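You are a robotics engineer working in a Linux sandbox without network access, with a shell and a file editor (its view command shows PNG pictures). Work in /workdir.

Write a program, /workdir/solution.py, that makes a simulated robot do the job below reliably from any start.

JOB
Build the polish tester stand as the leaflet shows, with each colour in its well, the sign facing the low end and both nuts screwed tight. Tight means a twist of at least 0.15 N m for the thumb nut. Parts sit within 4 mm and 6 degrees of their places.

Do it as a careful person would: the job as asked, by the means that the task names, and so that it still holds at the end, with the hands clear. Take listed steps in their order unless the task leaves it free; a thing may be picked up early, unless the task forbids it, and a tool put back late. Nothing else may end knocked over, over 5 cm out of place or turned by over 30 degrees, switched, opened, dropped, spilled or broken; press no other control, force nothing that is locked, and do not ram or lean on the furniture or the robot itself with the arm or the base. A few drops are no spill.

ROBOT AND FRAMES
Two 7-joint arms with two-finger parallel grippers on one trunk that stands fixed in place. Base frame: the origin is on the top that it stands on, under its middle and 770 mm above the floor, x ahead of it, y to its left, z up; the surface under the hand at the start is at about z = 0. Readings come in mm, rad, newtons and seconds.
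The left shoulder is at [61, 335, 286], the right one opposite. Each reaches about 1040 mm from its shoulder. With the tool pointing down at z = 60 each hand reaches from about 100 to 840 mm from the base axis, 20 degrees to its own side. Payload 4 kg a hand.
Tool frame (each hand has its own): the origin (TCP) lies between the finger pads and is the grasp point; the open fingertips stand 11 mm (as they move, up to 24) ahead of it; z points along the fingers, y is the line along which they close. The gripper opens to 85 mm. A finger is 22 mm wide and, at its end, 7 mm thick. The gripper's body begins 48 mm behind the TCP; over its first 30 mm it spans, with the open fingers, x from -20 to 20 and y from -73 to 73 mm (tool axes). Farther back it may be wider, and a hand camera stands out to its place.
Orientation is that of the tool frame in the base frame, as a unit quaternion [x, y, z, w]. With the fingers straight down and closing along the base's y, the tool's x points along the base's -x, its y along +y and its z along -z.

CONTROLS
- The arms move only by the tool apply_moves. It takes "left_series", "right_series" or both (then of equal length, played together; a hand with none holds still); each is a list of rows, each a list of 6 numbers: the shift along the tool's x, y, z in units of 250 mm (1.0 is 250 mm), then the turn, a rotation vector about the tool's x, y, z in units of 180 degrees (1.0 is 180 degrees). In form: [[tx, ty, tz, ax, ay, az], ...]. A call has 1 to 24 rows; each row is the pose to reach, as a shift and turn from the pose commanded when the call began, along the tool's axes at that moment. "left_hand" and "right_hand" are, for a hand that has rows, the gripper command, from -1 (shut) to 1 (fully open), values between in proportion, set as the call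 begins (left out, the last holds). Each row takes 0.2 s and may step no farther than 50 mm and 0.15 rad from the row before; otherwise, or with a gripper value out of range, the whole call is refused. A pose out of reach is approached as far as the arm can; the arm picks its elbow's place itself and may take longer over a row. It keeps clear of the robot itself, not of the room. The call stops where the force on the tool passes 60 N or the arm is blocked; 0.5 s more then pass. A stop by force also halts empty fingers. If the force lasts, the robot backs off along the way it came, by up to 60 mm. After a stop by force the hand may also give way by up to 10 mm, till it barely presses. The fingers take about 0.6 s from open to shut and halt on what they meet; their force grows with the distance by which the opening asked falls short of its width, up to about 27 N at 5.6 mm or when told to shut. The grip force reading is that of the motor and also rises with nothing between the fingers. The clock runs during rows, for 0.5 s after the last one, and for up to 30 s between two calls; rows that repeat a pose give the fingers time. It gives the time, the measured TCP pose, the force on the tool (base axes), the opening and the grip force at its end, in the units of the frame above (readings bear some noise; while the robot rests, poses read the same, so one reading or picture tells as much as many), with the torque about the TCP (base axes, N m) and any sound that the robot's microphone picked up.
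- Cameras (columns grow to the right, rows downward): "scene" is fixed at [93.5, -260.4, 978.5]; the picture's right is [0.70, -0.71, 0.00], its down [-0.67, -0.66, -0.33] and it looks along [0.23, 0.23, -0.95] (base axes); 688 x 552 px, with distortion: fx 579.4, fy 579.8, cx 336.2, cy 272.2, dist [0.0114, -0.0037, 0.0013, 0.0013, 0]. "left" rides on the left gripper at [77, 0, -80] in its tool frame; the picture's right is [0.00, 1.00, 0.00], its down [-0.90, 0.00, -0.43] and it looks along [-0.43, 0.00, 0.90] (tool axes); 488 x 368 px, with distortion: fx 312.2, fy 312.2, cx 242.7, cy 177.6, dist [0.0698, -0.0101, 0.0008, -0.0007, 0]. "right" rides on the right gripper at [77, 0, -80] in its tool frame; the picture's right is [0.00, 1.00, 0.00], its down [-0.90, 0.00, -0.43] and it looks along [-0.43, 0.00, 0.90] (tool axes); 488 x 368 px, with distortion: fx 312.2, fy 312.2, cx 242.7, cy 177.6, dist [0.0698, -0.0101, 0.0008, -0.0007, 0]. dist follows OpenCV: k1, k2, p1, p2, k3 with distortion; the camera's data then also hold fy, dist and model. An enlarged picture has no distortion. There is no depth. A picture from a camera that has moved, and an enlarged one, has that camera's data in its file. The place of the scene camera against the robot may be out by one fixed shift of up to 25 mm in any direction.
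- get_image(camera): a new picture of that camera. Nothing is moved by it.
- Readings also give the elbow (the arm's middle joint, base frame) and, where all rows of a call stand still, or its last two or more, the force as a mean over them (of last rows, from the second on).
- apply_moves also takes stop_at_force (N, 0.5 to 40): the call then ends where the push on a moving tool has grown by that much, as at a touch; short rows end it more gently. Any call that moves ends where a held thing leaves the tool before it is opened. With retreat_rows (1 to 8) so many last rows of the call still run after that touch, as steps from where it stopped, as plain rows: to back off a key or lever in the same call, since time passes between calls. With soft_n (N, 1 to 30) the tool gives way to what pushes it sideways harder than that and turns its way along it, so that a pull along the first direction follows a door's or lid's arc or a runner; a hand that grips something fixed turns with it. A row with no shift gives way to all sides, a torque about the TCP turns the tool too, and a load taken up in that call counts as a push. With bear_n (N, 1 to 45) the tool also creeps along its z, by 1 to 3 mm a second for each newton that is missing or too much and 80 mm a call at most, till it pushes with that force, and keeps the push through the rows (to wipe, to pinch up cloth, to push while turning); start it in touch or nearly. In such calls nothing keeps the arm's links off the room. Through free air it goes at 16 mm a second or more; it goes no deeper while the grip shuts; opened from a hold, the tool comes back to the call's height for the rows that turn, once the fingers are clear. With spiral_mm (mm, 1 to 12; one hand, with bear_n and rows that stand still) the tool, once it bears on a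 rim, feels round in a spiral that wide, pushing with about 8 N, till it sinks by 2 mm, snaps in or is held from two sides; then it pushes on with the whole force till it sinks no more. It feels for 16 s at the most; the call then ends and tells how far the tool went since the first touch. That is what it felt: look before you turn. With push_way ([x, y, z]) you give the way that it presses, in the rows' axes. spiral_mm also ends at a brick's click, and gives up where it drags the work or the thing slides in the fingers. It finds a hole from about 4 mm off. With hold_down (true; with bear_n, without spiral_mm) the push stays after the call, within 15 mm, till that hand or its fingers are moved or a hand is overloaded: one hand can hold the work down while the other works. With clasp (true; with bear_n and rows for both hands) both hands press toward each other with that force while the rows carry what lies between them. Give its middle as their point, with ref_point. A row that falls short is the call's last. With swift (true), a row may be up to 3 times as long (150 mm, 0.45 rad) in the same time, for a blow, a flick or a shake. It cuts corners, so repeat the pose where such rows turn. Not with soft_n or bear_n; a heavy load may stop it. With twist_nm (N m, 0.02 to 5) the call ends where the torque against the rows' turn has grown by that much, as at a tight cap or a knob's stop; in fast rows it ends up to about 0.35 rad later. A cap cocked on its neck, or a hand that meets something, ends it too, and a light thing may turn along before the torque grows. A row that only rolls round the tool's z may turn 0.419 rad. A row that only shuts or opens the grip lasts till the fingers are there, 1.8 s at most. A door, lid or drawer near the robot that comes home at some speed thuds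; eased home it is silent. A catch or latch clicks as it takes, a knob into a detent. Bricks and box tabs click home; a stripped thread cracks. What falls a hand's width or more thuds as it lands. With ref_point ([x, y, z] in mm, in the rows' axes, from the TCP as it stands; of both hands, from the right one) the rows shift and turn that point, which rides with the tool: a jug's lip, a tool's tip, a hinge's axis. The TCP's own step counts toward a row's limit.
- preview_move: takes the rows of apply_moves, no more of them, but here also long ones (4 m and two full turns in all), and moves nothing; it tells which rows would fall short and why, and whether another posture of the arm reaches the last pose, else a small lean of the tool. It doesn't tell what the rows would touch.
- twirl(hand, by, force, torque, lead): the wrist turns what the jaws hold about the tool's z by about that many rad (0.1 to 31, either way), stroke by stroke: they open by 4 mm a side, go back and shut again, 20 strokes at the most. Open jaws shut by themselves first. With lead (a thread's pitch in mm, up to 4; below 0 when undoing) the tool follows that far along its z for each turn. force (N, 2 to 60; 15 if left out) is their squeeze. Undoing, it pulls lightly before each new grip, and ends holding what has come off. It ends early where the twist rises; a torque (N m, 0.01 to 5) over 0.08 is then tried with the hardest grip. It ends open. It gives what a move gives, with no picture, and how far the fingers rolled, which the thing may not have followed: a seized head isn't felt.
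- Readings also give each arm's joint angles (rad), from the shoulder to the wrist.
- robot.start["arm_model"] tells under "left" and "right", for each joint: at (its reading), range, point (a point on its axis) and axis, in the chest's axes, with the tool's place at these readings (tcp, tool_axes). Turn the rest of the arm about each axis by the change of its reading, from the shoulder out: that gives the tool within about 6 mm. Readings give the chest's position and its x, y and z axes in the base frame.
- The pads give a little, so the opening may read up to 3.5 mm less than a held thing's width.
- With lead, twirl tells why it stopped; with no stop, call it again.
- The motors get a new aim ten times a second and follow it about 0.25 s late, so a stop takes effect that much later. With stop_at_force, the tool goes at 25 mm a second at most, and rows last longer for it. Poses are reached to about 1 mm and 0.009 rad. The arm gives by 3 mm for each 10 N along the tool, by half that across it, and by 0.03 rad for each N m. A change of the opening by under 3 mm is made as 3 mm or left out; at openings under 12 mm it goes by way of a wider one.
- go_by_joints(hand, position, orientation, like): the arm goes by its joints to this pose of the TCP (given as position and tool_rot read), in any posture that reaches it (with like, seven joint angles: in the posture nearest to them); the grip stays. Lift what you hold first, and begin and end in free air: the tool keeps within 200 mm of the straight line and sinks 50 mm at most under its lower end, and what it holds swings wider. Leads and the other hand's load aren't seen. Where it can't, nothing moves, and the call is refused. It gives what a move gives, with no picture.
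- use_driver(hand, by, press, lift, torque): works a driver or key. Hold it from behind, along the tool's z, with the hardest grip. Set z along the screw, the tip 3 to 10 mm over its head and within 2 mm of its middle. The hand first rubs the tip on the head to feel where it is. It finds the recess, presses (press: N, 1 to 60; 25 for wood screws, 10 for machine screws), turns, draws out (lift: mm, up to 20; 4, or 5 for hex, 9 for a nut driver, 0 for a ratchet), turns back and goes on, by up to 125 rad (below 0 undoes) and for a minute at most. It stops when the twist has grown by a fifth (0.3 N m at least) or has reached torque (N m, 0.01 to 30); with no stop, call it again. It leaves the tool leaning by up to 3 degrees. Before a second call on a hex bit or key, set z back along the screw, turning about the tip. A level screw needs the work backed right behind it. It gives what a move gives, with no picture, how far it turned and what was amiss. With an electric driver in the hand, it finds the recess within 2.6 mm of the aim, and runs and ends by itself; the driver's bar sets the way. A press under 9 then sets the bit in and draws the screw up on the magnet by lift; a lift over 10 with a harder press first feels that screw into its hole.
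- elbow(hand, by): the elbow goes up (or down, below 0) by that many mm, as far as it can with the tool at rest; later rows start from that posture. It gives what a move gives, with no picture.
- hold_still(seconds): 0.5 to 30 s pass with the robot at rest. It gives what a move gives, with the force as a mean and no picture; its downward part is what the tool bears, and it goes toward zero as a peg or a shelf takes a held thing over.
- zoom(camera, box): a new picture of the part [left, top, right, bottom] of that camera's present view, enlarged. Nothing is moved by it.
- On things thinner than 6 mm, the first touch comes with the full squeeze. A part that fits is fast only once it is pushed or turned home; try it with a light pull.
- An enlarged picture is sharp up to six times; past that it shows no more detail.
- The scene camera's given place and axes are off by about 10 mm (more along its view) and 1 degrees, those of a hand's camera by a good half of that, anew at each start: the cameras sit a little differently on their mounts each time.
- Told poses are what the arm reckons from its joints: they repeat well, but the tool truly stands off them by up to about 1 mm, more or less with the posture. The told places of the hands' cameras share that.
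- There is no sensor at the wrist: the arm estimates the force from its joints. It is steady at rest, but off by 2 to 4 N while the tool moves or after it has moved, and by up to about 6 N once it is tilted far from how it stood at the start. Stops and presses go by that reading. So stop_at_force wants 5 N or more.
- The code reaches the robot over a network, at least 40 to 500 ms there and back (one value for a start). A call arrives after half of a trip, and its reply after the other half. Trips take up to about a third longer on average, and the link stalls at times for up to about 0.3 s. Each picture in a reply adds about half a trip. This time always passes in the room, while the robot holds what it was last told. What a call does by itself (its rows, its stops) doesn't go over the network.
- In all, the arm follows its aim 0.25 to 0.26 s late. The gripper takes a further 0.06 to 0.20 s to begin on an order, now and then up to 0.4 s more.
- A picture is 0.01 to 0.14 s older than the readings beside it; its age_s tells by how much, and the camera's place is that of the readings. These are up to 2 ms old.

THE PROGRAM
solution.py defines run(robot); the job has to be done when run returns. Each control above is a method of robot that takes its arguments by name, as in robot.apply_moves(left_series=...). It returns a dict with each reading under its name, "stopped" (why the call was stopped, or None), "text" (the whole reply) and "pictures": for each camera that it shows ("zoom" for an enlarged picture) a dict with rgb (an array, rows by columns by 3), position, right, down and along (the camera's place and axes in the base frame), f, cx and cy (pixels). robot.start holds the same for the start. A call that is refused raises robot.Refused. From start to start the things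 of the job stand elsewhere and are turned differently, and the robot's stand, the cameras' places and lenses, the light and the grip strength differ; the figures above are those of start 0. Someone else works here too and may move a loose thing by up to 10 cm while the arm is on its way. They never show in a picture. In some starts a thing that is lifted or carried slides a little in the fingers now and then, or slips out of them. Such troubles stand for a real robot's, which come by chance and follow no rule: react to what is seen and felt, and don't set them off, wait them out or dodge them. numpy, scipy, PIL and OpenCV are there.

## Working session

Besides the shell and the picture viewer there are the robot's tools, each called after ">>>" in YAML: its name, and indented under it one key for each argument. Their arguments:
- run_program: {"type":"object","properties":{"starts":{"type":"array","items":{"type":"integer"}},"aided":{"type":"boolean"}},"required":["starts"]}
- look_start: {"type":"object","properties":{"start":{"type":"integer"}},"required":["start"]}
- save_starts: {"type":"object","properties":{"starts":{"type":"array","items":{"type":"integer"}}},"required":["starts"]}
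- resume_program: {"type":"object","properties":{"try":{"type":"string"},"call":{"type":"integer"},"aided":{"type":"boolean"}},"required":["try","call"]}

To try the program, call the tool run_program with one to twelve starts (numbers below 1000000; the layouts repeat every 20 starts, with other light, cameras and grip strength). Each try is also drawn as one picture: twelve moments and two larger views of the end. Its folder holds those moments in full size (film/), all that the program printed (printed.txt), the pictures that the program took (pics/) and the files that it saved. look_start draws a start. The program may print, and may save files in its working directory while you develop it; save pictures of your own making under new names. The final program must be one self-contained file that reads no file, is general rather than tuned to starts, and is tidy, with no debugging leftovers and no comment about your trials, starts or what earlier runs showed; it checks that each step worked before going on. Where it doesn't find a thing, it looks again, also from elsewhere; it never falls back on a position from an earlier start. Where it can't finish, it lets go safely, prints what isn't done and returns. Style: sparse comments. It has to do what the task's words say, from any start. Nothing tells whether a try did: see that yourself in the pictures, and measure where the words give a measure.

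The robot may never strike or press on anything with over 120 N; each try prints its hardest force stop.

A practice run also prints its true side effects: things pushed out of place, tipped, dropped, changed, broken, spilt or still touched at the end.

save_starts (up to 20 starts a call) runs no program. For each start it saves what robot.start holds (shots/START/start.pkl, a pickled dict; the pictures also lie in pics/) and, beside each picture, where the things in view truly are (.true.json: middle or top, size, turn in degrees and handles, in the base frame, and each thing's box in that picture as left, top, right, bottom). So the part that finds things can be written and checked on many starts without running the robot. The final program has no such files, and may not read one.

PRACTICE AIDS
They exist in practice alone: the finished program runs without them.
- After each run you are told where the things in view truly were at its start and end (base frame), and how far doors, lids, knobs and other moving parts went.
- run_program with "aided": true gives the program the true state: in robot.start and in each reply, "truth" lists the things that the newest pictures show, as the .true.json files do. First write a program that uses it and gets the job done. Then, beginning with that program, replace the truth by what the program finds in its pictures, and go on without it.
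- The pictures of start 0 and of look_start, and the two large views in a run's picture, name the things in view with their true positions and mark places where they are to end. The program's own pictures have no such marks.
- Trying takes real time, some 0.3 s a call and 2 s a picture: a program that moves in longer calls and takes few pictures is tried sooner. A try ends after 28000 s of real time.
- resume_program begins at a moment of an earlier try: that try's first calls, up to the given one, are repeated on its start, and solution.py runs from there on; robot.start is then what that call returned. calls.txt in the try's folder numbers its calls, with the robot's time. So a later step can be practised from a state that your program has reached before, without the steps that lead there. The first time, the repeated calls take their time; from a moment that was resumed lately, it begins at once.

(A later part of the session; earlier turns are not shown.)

```bash
cd /workdir; cat src/c_fit.py src/d_find.py
```

```text
# ---------------------------------------------------------------- pictures and fitting

def fingertip(gap):
    """How far ahead of the TCP the fingers end at this opening."""
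    return np.interp(gap, [0, 20, 40, 60, 75, 85], [24, 23.5, 21.7, 18.3, 14.5, 11])


def camera_pose(picture):
    axes = np.array([picture[k] for k in ("right", "down", "along")]).T
    return pose(picture["position"], Rotation.from_matrix(axes).as_matrix())


@lru_cache
def finger_shape(gap):
    """The fingers and their links at one opening, as they stand in a picture's way."""
    g, z = gap / 2, fingertip(gap)
    one = [box(-11, 11, g + 1.2, g + 7, z - 38, z), box(-8, 8, g + 2, g + 15, z - 45, z - 8), box(-20, 20, g + 0.5, g + 34, z - 70, z - 38)]
    return Shape(one + [np.sort(b * (1, -1, 1), 0) for b in one])


class View:
    """One picture without distortion. T is the camera's pose; blinds are the pieces of the arms that may stand in its way."""

    def __init__(self, picture, mount, blinds):
        self.f, self.centre = picture["f"], np.array([picture["cx"], picture["cy"]])
        self.rgb = np.asarray(picture["rgb"], np.uint8)
        self.size = np.array(self.rgb.shape[1::-1])
        self.told = camera_pose(picture)
        self.T = self.told @ mount
        self.blinds = blinds
        self.smooth = cv2.GaussianBlur(np.sqrt(self.rgb.astype(np.float32) + 8) * 24, (0, 0), 0.8)
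        self.odds = None

    def project(self, P):
        Q = (P - self.T[:3, 3]) @ self.T[:3, :3]
        return self.f * Q[..., :2] / np.maximum(Q[..., 2:], 1) + self.centre

    def on_level(self, uv, z):
        D = np.c_[(np.atleast_2d(uv) - self.centre) / self.f, np.ones(len(np.atleast_2d(uv)))] @ self.T[:3, :3].T
        return self.T[:3, 3] + D * ((z - self.T[2, 3]) / np.minimum(D[:, 2], -1e-3))[:, None]

    def pull(self, P, normal):
        """How fast (px per mm) points move along their normals in the picture as they move in space."""
        Q = (P - self.T[:3, 3]) @ self.T[:3, :3]
        return (self.f / Q[:, 2:] * np.c_[normal, -np.sum(normal * Q[:, :2], 1) / Q[:, 2]]) @ self.T[:3, :3].T

    def pixel(self, p):
        """The size in mm of a pixel at point p."""
        return (p - self.T[:3, 3]) @ self.T[:3, 2] / self.f

    def sees(self, P, bodies, own=None, border=3):
        uv = self.project(P)
        seen = np.all((uv > border) & (uv < self.size - 1 - border), 1)
        eye = self.T[:3, 3]
        for b in [*bodies, *self.blinds]:
            if seen.any():
                rays = unit(P[seen] - eye)
                if np.linalg.norm(np.cross(rays, b.middle - eye), axis=1).min() > b.shape.radius + 3:
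                    continue
            back = inv(b.T)
            seen[seen] = ~b.shape.hides(carry(back, P[seen]), place(back, eye), -0.3 if b is own else 1.5 if b in self.blinds else 0.8)
        return seen

    def edges_of(self, body, bodies):
        """The body's visible edge samples: points in its own frame and their outward normals in the picture."""
        E = body.shape.outline(place(inv(body.T), self.T[:3, 3]))
        R, P = body.T[:3, :3], carry(body.T, E[:, 0])
        out = (E[:, 2] + E[:, 3]) @ R.T
        grounded = (P[:, 2] < 9.5) & (out[:, 2] < -0.5)
        keep = ~grounded & self.sees(P + 0.15 * out, [body] + [b for b in bodies if b is not body], body)
        E, P, out = E[keep], P[keep], out[keep]
        uv = self.project(P)
        along = self.project(P + E[:, 1] @ R.T) - uv
        normal = unit(along[:, ::-1] * (1, -1))
        normal *= np.where(np.sum((self.project(P + out) - uv) * normal, 1) < 0, -1, 1)[:, None]
        keep = np.linalg.norm(along, axis=1) * self.pixel(body.middle) > 0.25
        return E[keep, 0], normal[keep]

    def strength(self, uv, normal, offsets):
        """How sharply the colour changes across each edge sample, at these offsets (px) along its normal."""
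        total = 0
        for side in (-1.5, 0, 1.5):
            Q = (uv + side * normal[:, ::-1] * (1, -1))[:, None] + np.asarray(offsets)[:, None] * normal[:, None]
            total = total + sample(self.smooth, Q + 0.7 * normal[:, None]) - sample(self.smooth, Q - 0.7 * normal[:, None])
        return np.linalg.norm(total, axis=-1) / 3

    def match(self, uv, normal, reach):
        """For each edge sample, the offset (px) of the likeliest edge within reach, and a weight for it."""
        offsets = np.arange(-np.ceil(reach) - 1, np.ceil(reach) + 1.1, 0.5)
        S = self.strength(uv, normal, offsets)
        peak = (S[:, 1:-1] > S[:, :-2]) & (S[:, 1:-1] >= S[:, 2:])
        merit = peak * S[:, 1:-1] / (S[:, 1:-1] + 30) * np.exp(-0.5 * (offsets[1:-1] / (0.7 * reach)) ** 2)
        k, n = merit.argmax(1) + 1, np.arange(len(uv))
        a, b, c = S[n, k - 1], S[n, k], S[n, k + 1]
        found = offsets[k] + 0.25 * (a - c) / np.minimum(a - 2 * b + c, -1e-6)
        return np.where(merit.max(1) > 0, found, 0), (merit.max(1) > 0) * b ** 2 / (b ** 2 + 14 ** 2)


def sample(image, uv):
    flat = np.asarray(uv, np.float32).reshape(-1, 2)
    grid = np.zeros((-(-max(len(flat), 1) // 1024) * 1024, 2), np.float32)
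    grid[:len(flat)] = flat
    got = cv2.remap(image, grid.reshape(-1, 1024, 2), None, cv2.INTER_LINEAR, borderMode=cv2.BORDER_REPLICATE)
    return got.reshape(-1, *image.shape[2:])[:len(flat)].reshape(*np.shape(uv)[:-1], *image.shape[2:])


def moved(frame, motion):
    return frame @ pose(motion[:3], turn(motion[3:])) @ inv(frame)


def motion_rows(frame, P, pull):
    return np.c_[pull @ frame[:3, :3], np.cross(P - frame[:3, 3], pull) @ frame[:3, :3]]


class Freedom:
    """A rigid motion that a fit may give to some bodies or views: shifts (mm) and turns (degrees) in a frame, with their spreads."""

    def __init__(self, things, frame, shift, tilt):
        self.things = list(things)
        self.frames = dict(zip(map(id, self.things), frame if isinstance(frame, list) else [frame] * len(self.things)))
        self.spread = np.r_[np.broadcast_to(shift, 3), rad(np.broadcast_to(tilt, 3))] + 1e-6
        self.moved = np.zeros(6)

    def rows(self, thing, P, pull):
        if id(thing) not in self.frames:
            return np.zeros((len(P), 6))
        return motion_rows(self.frames[id(thing)], P, pull)

    def apply(self, step):
        self.moved += step
        for thing in self.things:
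            thing.T = moved(self.frames[id(thing)], step) @ thing.T


def pair_edges(views, bodies, others, reach):
    """Model edge samples paired with picture edges found within reach (mm)."""
    pairs = []
    for view in views:
        for body in bodies:
            X, normal = view.edges_of(body, [*bodies, *others])
            if len(X):
                uv, pixel = view.project(carry(body.T, X)), view.pixel(body.middle)
                offset, weight = view.match(uv, normal, max(1.5, reach / pixel))
                pairs.append((view, body, X, normal, uv + offset[:, None] * normal, weight, max(0.5, 0.4 * reach / pixel)))
    return pairs


def adjust(pairs, freedoms, rounds=3, trust=1.0):
    """Robust least squares over the freedoms. Returns the covariance of their motions."""
    prior = np.concatenate([f.spread for f in freedoms]) ** -2.0
    H = np.diag(prior)
    for _ in range(rounds):
        H, g = np.diag(prior), -prior * np.concatenate([f.moved for f in freedoms])
        for view, body, X, normal, target, weight, scale in pairs:
            P = carry(body.T, X)
            miss, pull = np.sum((target - view.project(P)) * normal, 1), view.pull(P, normal)
            J = np.hstack([f.rows(body, P, pull) - f.rows(view, P, pull) for f in freedoms])
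            w = weight / (1 + (miss / (scale * trust)) ** 2) / (2 * scale) ** 2
            H, g = H + J.T * w @ J, g + J.T @ (w * miss)
        for f, step in zip(freedoms, np.linalg.solve(H, g).reshape(-1, 6)):
            f.apply(step)
    return np.linalg.inv(H)


def fit(views, bodies, freedoms, others=(), reaches=(3, 1.5, 0.8, 0.5)):
    for reach in reaches:
        covariance = adjust(pair_edges(views, bodies, others, reach), freedoms)
    return covariance


def agreement(views, body, others=(), within=0.5):
    """The share of the body's visible edge samples that lie on a picture edge, and their number. Edges of all directions count alike."""
    shares, counts = [0.0], [1e-9]
    for view, _, X, normal, target, weight, _ in pair_edges(views, [body], others, 1.5 * within):
        hits = weight * (np.abs(np.sum((target - view.project(carry(body.T, X))) * normal, 1)) < max(1.0, within / view.pixel(body.middle)))
        angle = np.arctan2(normal[:, 1], normal[:, 0])
        group = np.rint((angle - np.angle(np.exp(2j * angle).sum()) / 2) / (np.pi / 4)) % 4
        for k in set(group):
            shares.append(hits[group == k].mean())
            counts.append(np.sum(group == k))
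    return np.average(shares, weights=np.minimum(counts, 25)), sum(counts)


def likeness(views, body, others=(), within=0.5):
    """The agreement in each picture, averaged by how much of the body shows there."""
    shares, counts = np.array([agreement([view], body, others, within) for view in views]).T
    return shares @ np.minimum(counts, 40) / (np.minimum(counts, 40).sum() + 5)


def snap(views, bodies, frame, motions, others=()):
    """Tries these small motions (n, 6) of the bodies in a frame and keeps the one that puts most edges on picture edges."""
    score = np.zeros(len(motions), np.float32)
    for view in views:
        for body in bodies:
            X, normal = view.edges_of(body, [*bodies, *others])
            X, normal = X[::1 + len(X) // 200], normal[::1 + len(X) // 200]
            if len(X):
                P = carry(body.T, X)
                slide = motions.astype(np.float32) @ motion_rows(frame, P, view.pull(P, normal)).T.astype(np.float32)
                reach = int(min(np.abs(slide).max(), 90)) + 2
                S = view.strength(view.project(P), normal, np.arange(-reach, reach + 1.0))
                S = cv2.GaussianBlur(S / (S + 25), (0, 1), max(0.5, 0.4 / view.pixel(body.middle)))
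                index = np.clip(slide + (reach + 0.5), 0, 2 * reach).astype(np.int32) + np.arange(len(X), dtype=np.int32) * (2 * reach + 1)
                score += S.take(index).sum(1)
    size = np.abs(motions / (np.abs(motions).max(0) + 1e-9)).max(1)
    best = motions[np.argmax(score * (1 - 0.03 * size))]
    for body in bodies:
        body.T = moved(frame, best) @ body.T


def lattice(x=(0, 1), y=(0, 1), z=(0, 1), roll=(0, 1), pitch=(0, 1), yaw=(0, 1)):
    """All motions within (range, step) of each shift (mm) and turn (degrees)."""
    axes = [np.arange(-int(r / s), int(r / s) + 1) * s for r, s in (x, y, z, roll, pitch, yaw)]
    return np.stack(np.meshgrid(*axes), -1).reshape(-1, 6) * np.r_[1, 1, 1, rad([1, 1, 1])]


# ---------------------------------------------------------------- finding things by their colours

# Each colour as it looks beside wood of colour WOOD: two shades that it ranges between, and how far it strays from them.
WOOD = (195, 150, 98)
PALETTE = {"wood": ((200, 160, 111), (170, 124, 76), 0.028), "board": ((206, 187, 152), (137, 112, 84), 0.028),
           "white": ((232, 230, 225), (180, 171, 157), 0.028),
           "brown": ((150, 98, 66), (108, 65, 38), 0.036), "pink": ((224, 194, 195), (134, 94, 97), 0.023),
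           "black": ((92, 93, 95), (22, 18, 15), 0.055), "gold": ((156, 105, 29), (125, 74, 9), 0.055),
           "red": ((135, 58, 47), (151, 26, 26), 0.064), "orange": ((190, 104, 58), (183, 76, 22), 0.05),
           "yellow": ((172, 143, 62), (178, 140, 25), 0.055), "green": ((80, 100, 62), (60, 115, 63), 0.075),
           "blue": ((70, 80, 100), (48, 76, 130), 0.057), "purple": ((104, 74, 100), (88, 50, 110), 0.065)}


def tone(rgb):
    """Brightness and two colour ratios."""
    return np.log(np.asarray(rgb, np.float32) + 10) @ np.array([[0.1, 1, 0], [0.1, -1, 1], [0.1, 0, -1]], np.float32)


def wood_tone(view, guess, steady):
    """The tone of the table's wood in a picture. With steady, only its brightness may differ from the guess."""
    F = tone(cv2.blur(view.rgb, (3, 3))[::4, ::4]).reshape(-1, 3)
    for width in (0.08, 0.08) if steady else (0.2, 0.12, 0.08):
        like = F[(np.linalg.norm((F - guess)[:, 1:], axis=1) < width) & (np.abs(F[:, 0] - guess[0]) < 0.15)]
        if len(like) > 300:
            guess = np.r_[np.median(like[:, 0]), guess[1:]] if steady else np.median(like, 0)
    return guess


def colour_odds(rgb, wood):
    """For each colour of the palette, the chance that these pixels show it."""
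    F = tone(rgb) - np.float32(wood) + tone(WOOD)
    odds = {}
    for name, (a, b, stray) in PALETTE.items():
        D, along = F - tone(a), tone(b) - tone(a)
        length = float(np.linalg.norm(along))
        t = D @ (along / length)
        far = np.einsum("...k,...k", D, D) - t * t + (t - np.clip(t, 0, length)) ** 2
        odds[name] = 1 / np.square(np.square(1 + far / (5 * stray ** 2))) / (stray ** 2 * (length + 2.5 * stray))
    odds["black"] += 3 * np.clip((tone((55, 55, 55))[0] - F[..., 0]) / 0.1, 0, 1)
    total = sum(odds.values()) + 0.3
    return {name: p / total for name, p in odds.items()}


def odds_of(view):
    if view.odds is None:
        view.odds = colour_odds(cv2.GaussianBlur(view.rgb, (0, 0), 0.7), view.wood)
    return view.odds


def clear_of(view, bodies):
    """A picture that is 0 where these bodies or the arms stand and 1 elsewhere."""
    mask = np.ones(view.rgb.shape[:2], np.uint8)
    for body in [*bodies, *view.blinds]:
        for corners in body.shape.silhouette():
            P = carry(body.T, corners)
            if view.pixel(P).max() * view.f > 20:
                cv2.fillConvexPoly(mask, cv2.convexHull(np.rint(np.clip(view.project(P), -1e5, 1e5)).astype(np.int32)), 0)
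    return cv2.erode(mask, np.ones((3, 3), np.uint8)).astype(np.float32)


class Evidence:
    """The chance of each colour on level planes over a part of the table, from several views, known bodies left out."""

    def __init__(self, views, lo, hi, cell, known):
        self.views, self.lo, self.cell = views, np.asarray(lo, float), cell
        self.size = tuple(np.ceil((np.asarray(hi) - lo) / cell).astype(int) + 1)
        self.masks = [clear_of(v, known) for v in views]
        self.pictures, self.levels = {}, {}

    def warped(self, pictures, z):
        total = np.zeros(self.size[::-1], np.float32)
        for view, picture in zip(self.views, pictures):
            K = np.array([[view.f, 0, view.centre[0]], [0, view.f, view.centre[1]], [0, 0, 1]])
            H = K @ inv(view.T)[:3] @ np.array([[self.cell, 0, self.lo[0]], [0, self.cell, self.lo[1]], [0, 0, z], [0, 0, 1]])
            total += cv2.warpPerspective(picture, H, self.size, flags=cv2.INTER_LINEAR | cv2.WARP_INVERSE_MAP)
        return total

    def level(self, colour, z):
        z = round(z / 5) * 5
        if colour not in self.pictures:
            self.pictures[colour] = [odds_of(v)[colour] * m for v, m in zip(self.views, self.masks)]
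        if z not in self.levels:
            self.levels[z] = self.warped(self.masks, z) + 0.15
        if (colour, z) not in self.levels:
            self.levels[colour, z] = (self.warped(self.pictures[colour], z) + 0.03) / self.levels[z]
        return self.levels[colour, z]


def border(points, offset, count=32):
    """Level points spread along the outline of some points, so far outside it."""
    corners = cv2.convexHull(points[:, :2].astype(np.float32))[:, 0]
    rim = np.concatenate([np.linspace(a, b, 2 + int(np.linalg.norm(b - a)))[:-1] + offset * unit((b - a)[::-1] * (1, -1))
                          for a, b in zip(corners, np.roll(corners, -1, 0))])
    return np.c_[rim[np.linspace(0, len(rim), count, endpoint=False).astype(int)], np.zeros(count)]


def patches_of(body):
    """The colours that a body shows, each with points where it does."""
    shape, P = body.shape, body.shape.skin
    if shape in PLATES:
        P = border(shape.edges[:, 0], -8, 48) + shape.boxes[0, 1, 2] * UP
    patches = [(body.colour, P)]
    if shape is BOTTLE:
        patches = [(body.colour, P[P[:, 2] < 34]), ("white", P[P[:, 2] > 42])]
    return [(colour, carry(body.T, P)) for colour, P in patches]


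def pattern(bodies):
    """The bodies' coloured patches, then a ring of points round the first body where its colour should have ended."""
    first, edge = bodies[0], bodies[0].shape.edges[:, 0]
    if first.shape in PLATES:
        around = carry(first.T, border(edge, 8, 48) + first.shape.boxes[0, 1, 2] * UP)
    else:
        around = border(carry(first.T, edge), 7) + (first.heights[0] + 6) * UP
    return [patch for b in bodies for patch in patches_of(b)] + [(first.colour, around)]


def search(views, bodies, headings, lo, hi, known=(), cell=4.0, count=2):
    """The likeliest places between lo and hi for a group of bodies that is given at the origin, as (score, motion)."""
    patches = pattern(bodies)
    pad = int(max(np.linalg.norm(P[:, :2], axis=1).max() for _, P in patches) / cell) + 2
    evidence = Evidence(views, np.asarray(lo) - pad * cell, np.asarray(hi) + pad * cell, cell, known)
    layers = [[evidence.level(colour, z) for z in P[:, 2]] for colour, P in patches]
    nx, ny = np.array(evidence.size) - 2 * pad
    best, facing = np.full((ny, nx), -1, np.float32), np.zeros((ny, nx))
    for a in headings:
        means = np.zeros((len(patches), ny, nx), np.float32)
        for mean, (_, P), levels in zip(means, patches, layers):
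            for (i, j), level in zip(np.rint(carry(rz(a), P)[:, :2] / cell).astype(int) + pad, levels):
                cv2.scaleAdd(level[j:j + ny, i:i + nx], 1 / len(P), mean, mean)
        score = means[:-1].prod(0) ** (1 / (len(means) - 1)) * (1 - 0.8 * means[-1])
        facing[score > best] = a
        best = np.maximum(best, score)
    found, r = [], int(max(22, bodies[0].shape.radius / 2) / cell)
    for _ in range(count):
        j, i = np.unravel_index(best.argmax(), best.shape)
        found.append((float(best[j, i]), at(lo[0] + i * cell, lo[1] + j * cell) @ rz(facing[j, i])))
        best[max(j - r, 0):j + r + 1, max(i - r, 0):i + r + 1] = -1
    return found


def headings_for(shape, rest):
    level = abs(rest[2, 2]) > 0.99
    if shape in ROUND and level:
        return [0.0]
    return np.arange(0, np.pi if level and shape in (BASE, TRAY, BRACE, SIGN) else 2 * np.pi, min(0.25, 7 / shape.radius))


def presence(view, body, others):
    """How much of its colour a body shows where it is thought to be. None if too little of it is in view."""
    colour, P = patches_of(body)[0]
    seen = view.sees(P, others, border=8)
    return float(sample(odds_of(view)[colour], view.project(P[seen])).mean()) if seen.mean() > 0.45 else None


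def guess_poses(views, part, known, near, count=4):
    """Poses, of any turn, in which a part fills the space near a point where the pictures show its colour and no known body does."""
    cell, shape, rng = 4.0, part.shape, np.random.default_rng(0)
    lo, size = np.r_[near[:2] - 180, -2 * cell], np.array([91, 91, 56])
    P = lo + cell * np.indices(size).reshape(3, -1).T
    solid = P[:, 2] < -1
    for body in known:
        close = np.linalg.norm(P - body.middle, axis=1) < body.shape.radius
        solid[close] |= body.shape.distance(carry(inv(body.T), P[close])) < -1.5
    patches, spaces = patches_of(Body(shape, UPRIGHT, part.colour)), []
    seen = [view.sees(P, [b for b in known if b.colour]) for view in views]
    for colour, _ in patches:
        votes = np.zeros(len(P), np.float32)
        for view, shown in zip(views, seen):
            vote = (np.minimum(2 * odds_of(view)[colour], 1) - 0.5) * clear_of(view, [b for b in known if b.colour == colour])
            votes[shown] += sample(vote, view.project(P[shown]))
        spaces.append(np.where(solid, -len(views), votes).reshape(size))
    points = [np.r_[Q, rim] for (_, Q), rim in zip(patches, rims_of(shape))]

    def score(R, p):
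        cells = [np.clip(np.rint((Q @ R.transpose(0, 2, 1) + p[:, None] - lo) / cell), 0, size - 1).astype(int) for Q in points]
        return sum(space[c[..., 0], c[..., 1], c[..., 2]].mean(1) * weight for space, c, weight in zip(spaces, cells, (1, 0.5)))

    likely = np.maximum(uniform_filter(spaces[0], 2).ravel(), 1e-3).astype(float) ** 4
    R = Rotation.random(40000, rng).as_matrix()
    p = rng.choice(P, len(R), p=likely / likely.sum()) - np.einsum("nij,nj->ni", R, rng.choice(points[0], len(R)))
    for spread, keep in zip(np.geomspace(12, 1.5, 14), np.geomspace(600, 150, 14).astype(int)):
        best = np.argsort(-score(R, p))[:keep]
        R, p = R[best, None], p[best, None]
        jitter = rng.normal(size=(2, keep, 30, 3)) * (np.arange(30) > 0)[:, None] * spread
        turned = turn(jitter[0].reshape(-1, 3) / shape.radius).reshape(keep, 30, 3, 3) @ R
        p = p + (R - turned) @ shape.middle + jitter[1] / 2
        pick = score(turned.reshape(-1, 3, 3), p.reshape(-1, 3)).reshape(keep, 30).argmax(1)
        R, p = turned[np.arange(keep), pick], p[np.arange(keep), pick]
    poses = []
    for k in np.argsort(-score(R, p)):
        T = pose(p[k], R[k])
        if len(poses) < count and all(np.dot(apart(other, nearest_twin(shape, T, other)), (1, shape.radius)) > 14 for other in poses):
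            poses.append(T)
    return poses


def rims_of(shape):
    """Points just inside a shape's edges, for each of its patches."""
    E = shape.edges[::1 + len(shape.edges) // 70]
    P = E[:, 0] - 1.2 * (E[:, 2] + E[:, 3])
    return [P[P[:, 2] < 34], P[P[:, 2] > 42]] if shape is BOTTLE else [P]


def sheet(view, T, us, vs):
    """The picture's colours on a grid in the plane z = 0 of a frame, a row for each v."""
    P = carry(T, np.stack([*np.meshgrid(us, vs), np.zeros((len(vs), len(us)))], -1))
    return sample(view.rgb.astype(np.float32), view.project(P)), P


def gold_strip(view, T):
    """How much yellower the middle of the base's -y edge is than the rest of that edge."""
    us = np.arange(-76, 77, 2.0)
    rgb, P = sheet(view, T @ at(z=FLOOR_Z - 1), us, np.arange(-86, -78, 0.5))
    seen = view.sees(P[8], [])
    yellow = np.log((rgb[..., 1] + 10) / (rgb[..., 2] + 10))
    middle, ends = seen & (abs(us) < 41), seen & (abs(us) > 50)
    if middle.sum() < 20 or ends.sum() < 8:
        return 0.0
    return float((np.median(yellow[:, middle], 1) - np.median(yellow[:, ends], 1)).max())


def lettering(view, T):
    """How much the middle of the sign's -y face stands out from its margins."""
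    us = np.arange(-35, 35.1, 0.5)
    rgb, _ = sheet(view, T @ at(y=-4) @ rx(QUARTER), us, np.arange(15, 46, 0.5))
    warm = rgb[..., 0] + rgb[..., 1] - 1.5 * rgb[..., 2]
    return float(np.percentile(warm[:, abs(us) < 17], 88) - np.percentile(warm[:, abs(us) > 25], 70))
```

```bash
cd /workdir; cat src/e_scene.py
```

```text
# ---------------------------------------------------------------- what stands where

COLOURS = (("red", "orange", "yellow"), ("green", "blue", "purple"))     # front and back row, left to right from the gold strip
TABLE_LO, TABLE_HI = np.array([40.0, -640.0]), np.array([700.0, 620.0])


def sight_base(view, like):
    """The base as one picture alone shows it near a pose, or None."""
    near = like[:2, 3]
    _, T = search([view], [Body(BASE, UPRIGHT, "brown")], heading(like) + rad(np.arange(-12, 13, 2.0)), near - 45, near + 45, count=1)[0]
    base = Body(BASE, T)
    toward = pose(base.middle, turn(swing_to(UP, unit(view.T[:3, 3] - base.middle))))
    snap([view], [base], toward, lattice((14, 1.4), (14, 1.4), (32, 4), yaw=(3, 1.5)))
    snap([view], [base], toward, lattice((3, 0.75), (3, 0.75), (9, 3), yaw=(2, 0.5)))
    fit([view], [base], [Freedom([base], base.T, 10, 2)], reaches=(2, 1))
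    snap([view], [base], base.T, lattice((12, 0.6), (12, 0.6)))
    fit([view], [base], [Freedom([base], base.T, 10, 2)], reaches=(2, 1, 0.5))
    share, count = agreement([view], base)
    return base if share > 0.5 and count > 300 else None


class Scene:
    def __init__(self):
        self.base = Body(BASE, None, "brown", "base")
        self.leaflet = Body(LEAFLET, None, "white", "leaflet")
        self.boards = [Body(shape, None, "board", "board") for shape in BOARDS]
        self.parts = [Body(TRAY, None, "pink", "tray") for _ in range(2)] + [Body(SIGN, None, "black", "sign")]
        self.parts += [Body(BOTTLE, None, c, c + " tester") for row in COLOURS for c in row]
        self.parts += [Body(SIDE, None, "white", "side") for _ in range(2)] + [Body(BRACE, None, "white", "brace")]
        self.parts += [Body(NUT, None, "gold", "nut") for _ in range(2)]
        self.stand, self.racks = [self.base], []
        self.order = self.read_leaflet()

    def read_leaflet(self):
        """Gives each part its slot and the bodies that take it. Returns the parts in the order of the leaflet's steps."""
        sides, trays, testers = self.of(SIDE), self.of(TRAY), {p.colour: p for p in self.of(BOTTLE)}
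        both = [(side, np.array([x, 0, 0])) for side, x in zip(sides, (-SPAN, SPAN))]
        steps = [(side, at(p[0], 0, FLOOR_Z), []) for side, p in both]
        steps += [(self.of(BRACE)[0], at(0, NOTCH_Y, FLOOR_Z + NOTCH_Z - 8.2), both)]
        steps += [(tray, at(0, y, FLOOR_Z + z), both) for tray, y, z in zip(trays, PEG_Y, STEP_Z)]
        steps += [(testers[colour], at(x, y, FLOOR_Z + z + WELL_Z), [(tray, np.zeros(3))])
                  for row, tray, y, z in zip(COLOURS, trays, PEG_Y, STEP_Z) for colour, x in zip(row, WELLS)]
        steps += [(self.of(SIGN)[0], at(0, POST_Y, FLOOR_Z + POST_Z), both)]
        steps += [(nut, at(p[0], POST_Y, FLOOR_Z + POST_Z + 8), [(side, np.zeros(3))]) for nut, (side, p) in zip(self.of(NUT), both)]
        for part, slot, mates in steps:
            part.slot, part.mates = slot, mates
        return [step[0] for step in steps]

    def todo(self):
        return [part for part in self.order if part not in self.stand]

    @property
    def centre(self):
        """The middle of the space that the stand takes."""
        return np.r_[(300, 0) if self.base.T is None else self.base.T[:2, 3], 105]

    def of(self, shape):
        return [p for p in self.parts if p.shape is shape]

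    def known(self, *but):
        """The things above board height whose places are known."""
        return [b for b in [self.base, self.leaflet, *self.parts] if b.T is not None and b not in but]

    def fixtures(self):
        """What the hands must keep away from at any height: the robot's posts and whatever borders the work place."""
        out = [Body(MAST, UPRIGHT), Body(SHOULDER_POST, at(60, 330)), Body(SHOULDER_POST, at(60, -330))]
        y = self.centre[1] + np.array([-365, 365])
        if all(b.T is not None for b in self.boards):
            y = np.concatenate([b.points[:, 1] for b in self.boards])
        out += [Body(CLUTTER, at(y=y.max())), Body(CLUTTER, at(y=y.min()) @ rz(np.pi))]
        if self.leaflet.T is not None:
            top = place(self.leaflet.T, (0, 320, 0))
            out += [self.leaflet, Body(WALL, at(top[0] + 10, top[1]) @ rz(-QUARTER))]
        return out

    def obstacles(self, *but):
        return self.known(self.leaflet, *but) + self.racks + [b for b in self.boards if b.T is not None] + self.fixtures()

    def ground(self, p):
        """The height of the top under point p."""
        on_board = any(b.T is not None and b.shape.distance(place(inv(b.T), [p[0], p[1], 4])) < 3 for b in self.boards)
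        return BOARD_Z if on_board else 0.0

    def is_resting(self, body):
        """Whether a body lies flat on the table or a board, in one of its usual ways."""
        usual = any(abs(abs(body.T[2, :3]) @ abs(rest[2, :3]) - 1) < (0.02 if body.shape is SIDE else 0.004) for rest in RESTS[body.shape])
        return usual and body.heights[0] < BOARD_Z + 4

    # ---- loose things

    def settle(self, body, views, others):
        """Fits a body that lies about where it is thought to. Returns how well its edges agree."""
        level, slack = body.T[2, 2] > 0.95 and self.is_resting(body), 6 + body.shape.radius / 6
        if body.shape is SIDE and level:
            snap(views, [body], body.T, lattice((7, 1), (7, 1.4), pitch=(10, 1), yaw=(2, 2)), others)
            freedom = body.T, (4, 4, 0.7), (0.5, 3, 3)
        else:
            spin = (0, 1) if abs(body.T[2, 2]) > 0.95 and body.shape in ROUND else (min(12, 450 / body.shape.radius), 70 / body.shape.radius)
            snap(views, [body], body.frame, lattice((slack, 1), (slack, 1), yaw=spin), others)
            freedom = body.frame, (4, 4, 0.7 if level else 2.5), (1.5, 1.5, 4) if level else 5
        fit(views, [body], [Freedom([body], *freedom)], others, (2, 1, 0.5))
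        if body.shape not in ROUND:
            snap(views, [body], body.T, lattice(**{"y" if body.shape is SIDE else "x": (slack, 0.4)}), others)
            fit(views, [body], [Freedom([body], body.frame, 0.5, 0.3)], others, (1, 0.5))
        share, count = agreement(views, body, others)
        return share * count / (count + 10)

    def locate(self, body, views, lo=TABLE_LO, hi=TABLE_HI):
        """Looks for a body between lo and hi and sets its pose if it is there."""
        shape, found, sure = body.shape, [], 0.33
        others = self.known(body, self.leaflet)
        hiding = self.known(body) if body.colour == "white" else [b for b in others if b is not self.base]
        for k, rest in enumerate([UPRIGHT] if shape is NUT else RESTS[shape]):
            T = resting(shape, rest)
            trial = Body(shape, at(z=BOARD_Z / 2) @ T, body.colour)
            found += [(score * (0.85 if k else 1), motion @ T)
                      for score, motion in search(views, [trial], headings_for(shape, T), lo, hi, hiding, count=3)]
        found = sorted((f for f in found if self.is_possible(place(f[1], shape.middle))), key=lambda f: -f[0])
        for score, T in found[:5]:
            if score > max(0.7 * found[0][0], 0.15):
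                trial = Body(shape, at(z=self.ground(place(T, shape.middle))) @ T)
                if shape in (TRAY, SIGN, BRACE):
                    snap(views, [trial], trial.T, lattice((50, 1.5), (5, 1.2), (5, 1.2) if abs(T[2, 2]) < 0.5 else (0, 1)), others)
                merit = np.sqrt(score * self.settle(trial, views, others))
                if merit > sure:
                    body.T, sure = trial.T, merit

    def is_possible(self, p):
        """Whether a loose thing can have its middle at p: not behind the leaflet, nor inside the base or a post."""
        if self.leaflet.T is not None:
            x, _, z = place(inv(self.leaflet.T), p)
            if z < 5 and abs(x) < 260:
                return False
        return all(b.shape.distance(place(inv(b.T), p)) > 0 for b in [self.base, *self.fixtures()[:3]])

    def rediscover(self, part, views, near):
        """Finds a part that may lie in any way near a point, on or against other things, from pictures taken all round it."""
        others, part.T, sure = self.known(part, self.leaflet), None, 0.42
        self.locate(part, views, near[:2] - 150, near[:2] + 150)
        poses = [] if part.T is None else [part.T]
        part.T = None
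        if np.linalg.norm((self.seat(part)[:3, 3] - near)[:2]) < 120:
            poses.append(self.seat(part))
        for T in poses + guess_poses(views, part, self.known(part) + self.racks, near):
            trial = Body(part.shape, T, part.colour)
            for reach in (8, 3):
                snap(views, [trial], trial.frame, lattice(*[(reach, reach / 6)] * 3), others)
                fit(views, [trial], [Freedom([trial], trial.frame, 4, 6)], others, (reach / 2, reach / 3, 1, 0.7))
            shown = [presence(view, trial, others) for view in views]
            merit = likeness(views, trial, others, 0.8) * min(1, 0.5 + 2 * np.mean([p for p in shown if p is not None] or [0]))
            if merit > sure:
                part.T, sure = trial.T, merit + 0.03

    def study(self, part, views):
        """Tries the ways in which a part may rest where it was seen. The last picture is a close one. Returns how well it agrees."""
        shape, others, eye = part.shape, self.known(part, self.leaflet), views[0].T[:3, 3]
        if not self.is_resting(part):
            fit(views, [part], [Freedom([part], part.frame, 2, 2)], others, (2.5, 1.5, 0.8, 0.5))
            return agreement(views[-1:], part, others, 0.8)[0]
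        poses = [part.T]
        if shape is NUT:
            poses += [at(*part.middle[:2]) @ rz(a) @ resting(NUT, rest) for rest in RESTS[NUT]
                      for a in (rad(np.arange(0, 360, 20)) if abs(rest[2, 2]) < 0.5 else [0])]
        trials = []
        for T in poses:
            trial = Body(shape, T)
            for level in (0, BOARD_Z):
                ray = part.middle - eye
                height = trial.middle[2] - trial.heights[0] + level
                shifted = Body(shape, at(*(eye + ray * (height - eye[2]) / ray[2] - trial.middle)) @ T)
                odd = level != self.ground(shifted.middle)
                trials.append((self.settle(shifted, views, others) * (0.85 if odd else 1), shifted))
        best = max(trials, key=lambda t: t[0])[1]
        fit(views[-1:], [best], [Freedom([best], best.frame, (2, 2, 0.2), (0.3, 0.3, 2))], others, (1.5, 0.8, 0.5))
        part.T = best.T
        return agreement(views[-1:], best, others)[0]

    def refit(self, part, views, frame):
        """Fits a part that may have slid and turned in the x-z plane of a frame. Returns how well its edges agree."""
        others, best, found = self.known(part, self.leaflet), 0, part.T
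        for pitch in (None, 0, -5, 5, -10, 10, -16, 16, -24, 24):
            trial = Body(part.shape, moved(frame, [0, 0, 0, 0, rad(pitch or 0), 0]) @ part.T)
            if pitch is not None:
                snap(views, [trial], frame, lattice(x=(22, 1), z=(34, 1), pitch=(4, min(2.0, 50 / part.shape.radius))), others)
            fit(views, [trial], [Freedom([trial], frame, (2, 0.7, 2), (0.5, 1.5, 0.5))], others, (1.5, 1, 0.6, 0.5))
            share = likeness(views, trial, others) - (0 if pitch is None else 0.05 + 0.002 * abs(pitch))
            if share > max(best, 0.3):
                best, found = share, trial.T
            if best > 0.66 and pitch is not None:
                break
        part.T = found
        return best

    def locate_group(self, members, views, headings, lo=TABLE_LO, hi=TABLE_HI):
        """Looks for bodies that stand in a fixed way to each other, given as (body, pose in the group). Tells if they were found."""
        others, sure = self.known(*(b for b, _ in members)), 0.25
        group = [Body(b.shape, T, b.colour) for b, T in members]
        for score, motion in search(views, group, headings, lo, hi, others, 5.0, 3):
            trial = [Body(b.shape, motion @ b.T) for b in group]
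            snap(views, trial, trial[0].frame, lattice((14, 1.4), (14, 1.4), yaw=(3, 0.75)), others)
            fit(views, trial, [Freedom(trial, trial[0].frame, (4, 4, 0.7), (0.2, 0.2, 3))], others, (2, 1))
            merit = np.sqrt(max(score, 0) * np.mean([agreement(views, b, others + trial, 1.0)[0] for b in trial]))
            if merit > sure:
                sure = merit
                for (body, _), found in zip(members, trial):
                    body.T = found.T
        return sure > 0.25

    def find_all(self, views):
        """Finds whatever has no place yet."""
        if self.leaflet.T is None:
            self.locate_group([(self.leaflet, resting(LEAFLET, rx(rad(55))))], views, rad(np.arange(-120, -59, 2.0)), (500, -400), (850, 400))
        for board, shape, places in zip(self.boards, (BRACE, SIDE), ([(0, 34)], [(40, 40), (95, 40)])):
            racked = [(part, at(*xy, BOARD_Z)) for part, xy in zip(self.of(shape), places)]
            if board.T is None and self.locate_group([(board, UPRIGHT), *racked], views, rad(np.arange(0, 360, 4.0))):
                self.racks += [Body(RACKS[shape], board.T @ T) for _, T in racked]
        for part in self.parts:
            if part.T is None:
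                self.locate(part, views)

    def update(self, view, held=None):
        """Looks again for each loose part in view that isn't where it was."""
        for part in self.parts:
            if part.T is not None and part not in (held, *self.stand):
                shown = presence(view, part, self.known(part, self.leaflet))
                if shown is not None and shown < 0.12:
                    part.forget()
        for part in self.parts:
            if part.T is None and part.last is not None:
                self.locate(part, [view], part.last[:2] - 140, part.last[:2] + 140)

    def spots_for(self, part, count=5):
        """Poses in which a part could be left on a free piece of a board."""
        grid = [place(b.T, (x, y, BOARD_Z)) for b in self.boards if b.T is not None
                for x in np.arange(*b.shape.boxes[0, :, 0] + (25, -24), 15) for y in np.arange(*b.shape.boxes[0, :, 1] + (25, -24), 15)]
        P, things = np.array(grid), self.known(part) + self.racks + self.fixtures()
        room = np.min([b.shape.distance(carry(inv(b.T), P + 6 * UP)) for b in things], 0)
        merit = np.minimum(room, 90) - 0.05 * np.linalg.norm(P - self.base.middle, axis=1)
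        spots = []
        for _ in range(count):
            p = P[merit.argmax()]
            merit[np.linalg.norm(P - p, axis=1) < 90] -= 200
            for rest in RESTS[part.shape][:2]:
                for a in [0] if part.shape in ROUND and rest is UPRIGHT else rad(np.arange(0, 360, 30)):
                    T = at(*p) @ rz(a) @ resting(part.shape, rest)
                    if clearance(carry(at(z=30) @ T, part.shape.skin), 25, things) > 0 and clearance(carry(T, part.shape.skin), 0, things) > 8:
                        spots.append(T)
        return spots

    # ---- the stand

    def set_stand(self):
        """Sets the base level on the table and each fitted part in its slot."""
        T = at(*self.base.T[:2, 3]) @ rz(heading(self.base.T))
        for body in self.stand:
            body.T = T @ body.slot

    def fit_stand(self, views, slack):
        """Fits the stand, each part of it with a little play. Returns how well the edges agree, or None if few are in view."""
        others = self.known(self.leaflet, *self.stand)
        self.set_stand()
        snap(views, self.stand, self.base.frame, lattice((slack, slack / 10), (slack, slack / 10), yaw=(slack / 3, slack / 12)), others)
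        play = [Freedom([b], b.T, (0.4, 0.4, 0.15), (0.1, 0.5 if b.shape is SIDE else 0.1, 0.2)) for b in self.stand[1:]]
        fit(views, self.stand, [Freedom(self.stand, self.base.frame, (3, 3, 0.8), (0.15, 0.15, 1.5)), *play], others, (2, 1, 0.6, 0.5))
        return self.stand_agreement(views, 80)

    def stand_agreement(self, views, least):
        shares, counts = np.array([agreement(views, b, self.known(self.leaflet)) for b in self.stand]).T
        return shares @ counts / counts.sum() if counts.sum() > least else None

    def line_up(self, view):
        """Corrects the pose of a far camera by how the stand lies in its picture. Tells if the picture is fit for use."""
        others, trial = self.known(self.leaflet, *self.stand), [Body(b.shape, b.T) for b in self.stand]
        toward = pose(self.base.middle + 60 * UP, view.T[:3, :3])
        snap([view], trial, toward, lattice((9, 0.6), (9, 0.6)), others)
        view.T = self.base.T @ inv(trial[0].T) @ view.T
        fit([view], self.stand, [Freedom([view], toward, 2, 0.15)], others, (1.5, 1, 0.7))
        return (self.stand_agreement([view], 15) or 0) > 0.35

    def follow_stand(self, view):
        """Finds the stand again in a wide picture, also if it has been moved. Tells if that worked."""
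        before = self.base.T
        for _ in range(2):
            shown = self.fit_stand([view], 9.0)
            colour = presence(view, self.base, self.known(self.leaflet, *self.stand))
            if shown is not None and shown > 0.42 and (colour is None or colour > 0.2):
                return True
            near, headings = before[:2, 3], heading(before) + rad(np.arange(-60, 61, 3.0))
            self.locate_group([(b, b.slot) for b in self.stand], [view], headings, near - 140, near + 140)
        self.base.T = before
        self.set_stand()
        return False

    def seat(self, part):
        """Where a part belongs, going by the bodies that take it."""
        T = self.base.T @ part.slot
        offsets = [place(inv(T) @ mate.T @ inv(mate.slot) @ part.slot, p) - p for mate, p in part.mates if mate in self.stand]
        if not offsets:
            return T
        swing = (offsets[-1][1] - offsets[0][1]) / (2 * SPAN)
        return T @ at(*np.mean(offsets, 0)[:2]) @ rz(swing)

    def is_home(self, part):
        """Whether a part sits in its place. A nut may still be high on its stud."""
        D = part.points - carry(nearest_twin(part.shape, self.seat(part), part.T), part.shape.edges[:, 0])
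        return np.abs(D[:, :2]).max() < 3.5 and np.abs(D[:, 2]).max() < (12 if part.shape is NUT else 3.5)

    def is_in_the_way(self, part):
        """Whether a part lies loose on the stand."""
        if part in self.stand or part.T is None or self.is_home(part):
            return False
        return (np.abs(carry(inv(self.base.T), part.points)[:, :2]) < (95, 78)).all(1).any()

    def verify(self, part, views):
        """Counts a part to the stand if the pictures show it in its place. If they don't, it is loose or lost. Tells which."""
        seat = part.T = self.seat(part)
        share = self.refit(part, views, part.frame @ pose(R=seat[:3, :3]) @ rz(QUARTER * (part.shape is SIDE)))
        shown = [presence(view, part, self.known(part, self.leaflet)) for view in views]
        coloured = max([p for p in shown if p is not None] or [1]) > 0.1
        fitted = share > 0.35 and coloured and self.is_home(part) and part.T[2, 3] < seat[2, 3] + 3
        self.stand = [b for b in self.stand if b is not part] + [part] * bool(fitted)
        if fitted:
            part.T = seat
        elif share < 0.5 or not coloured:
            part.forget()
        return fitted
```

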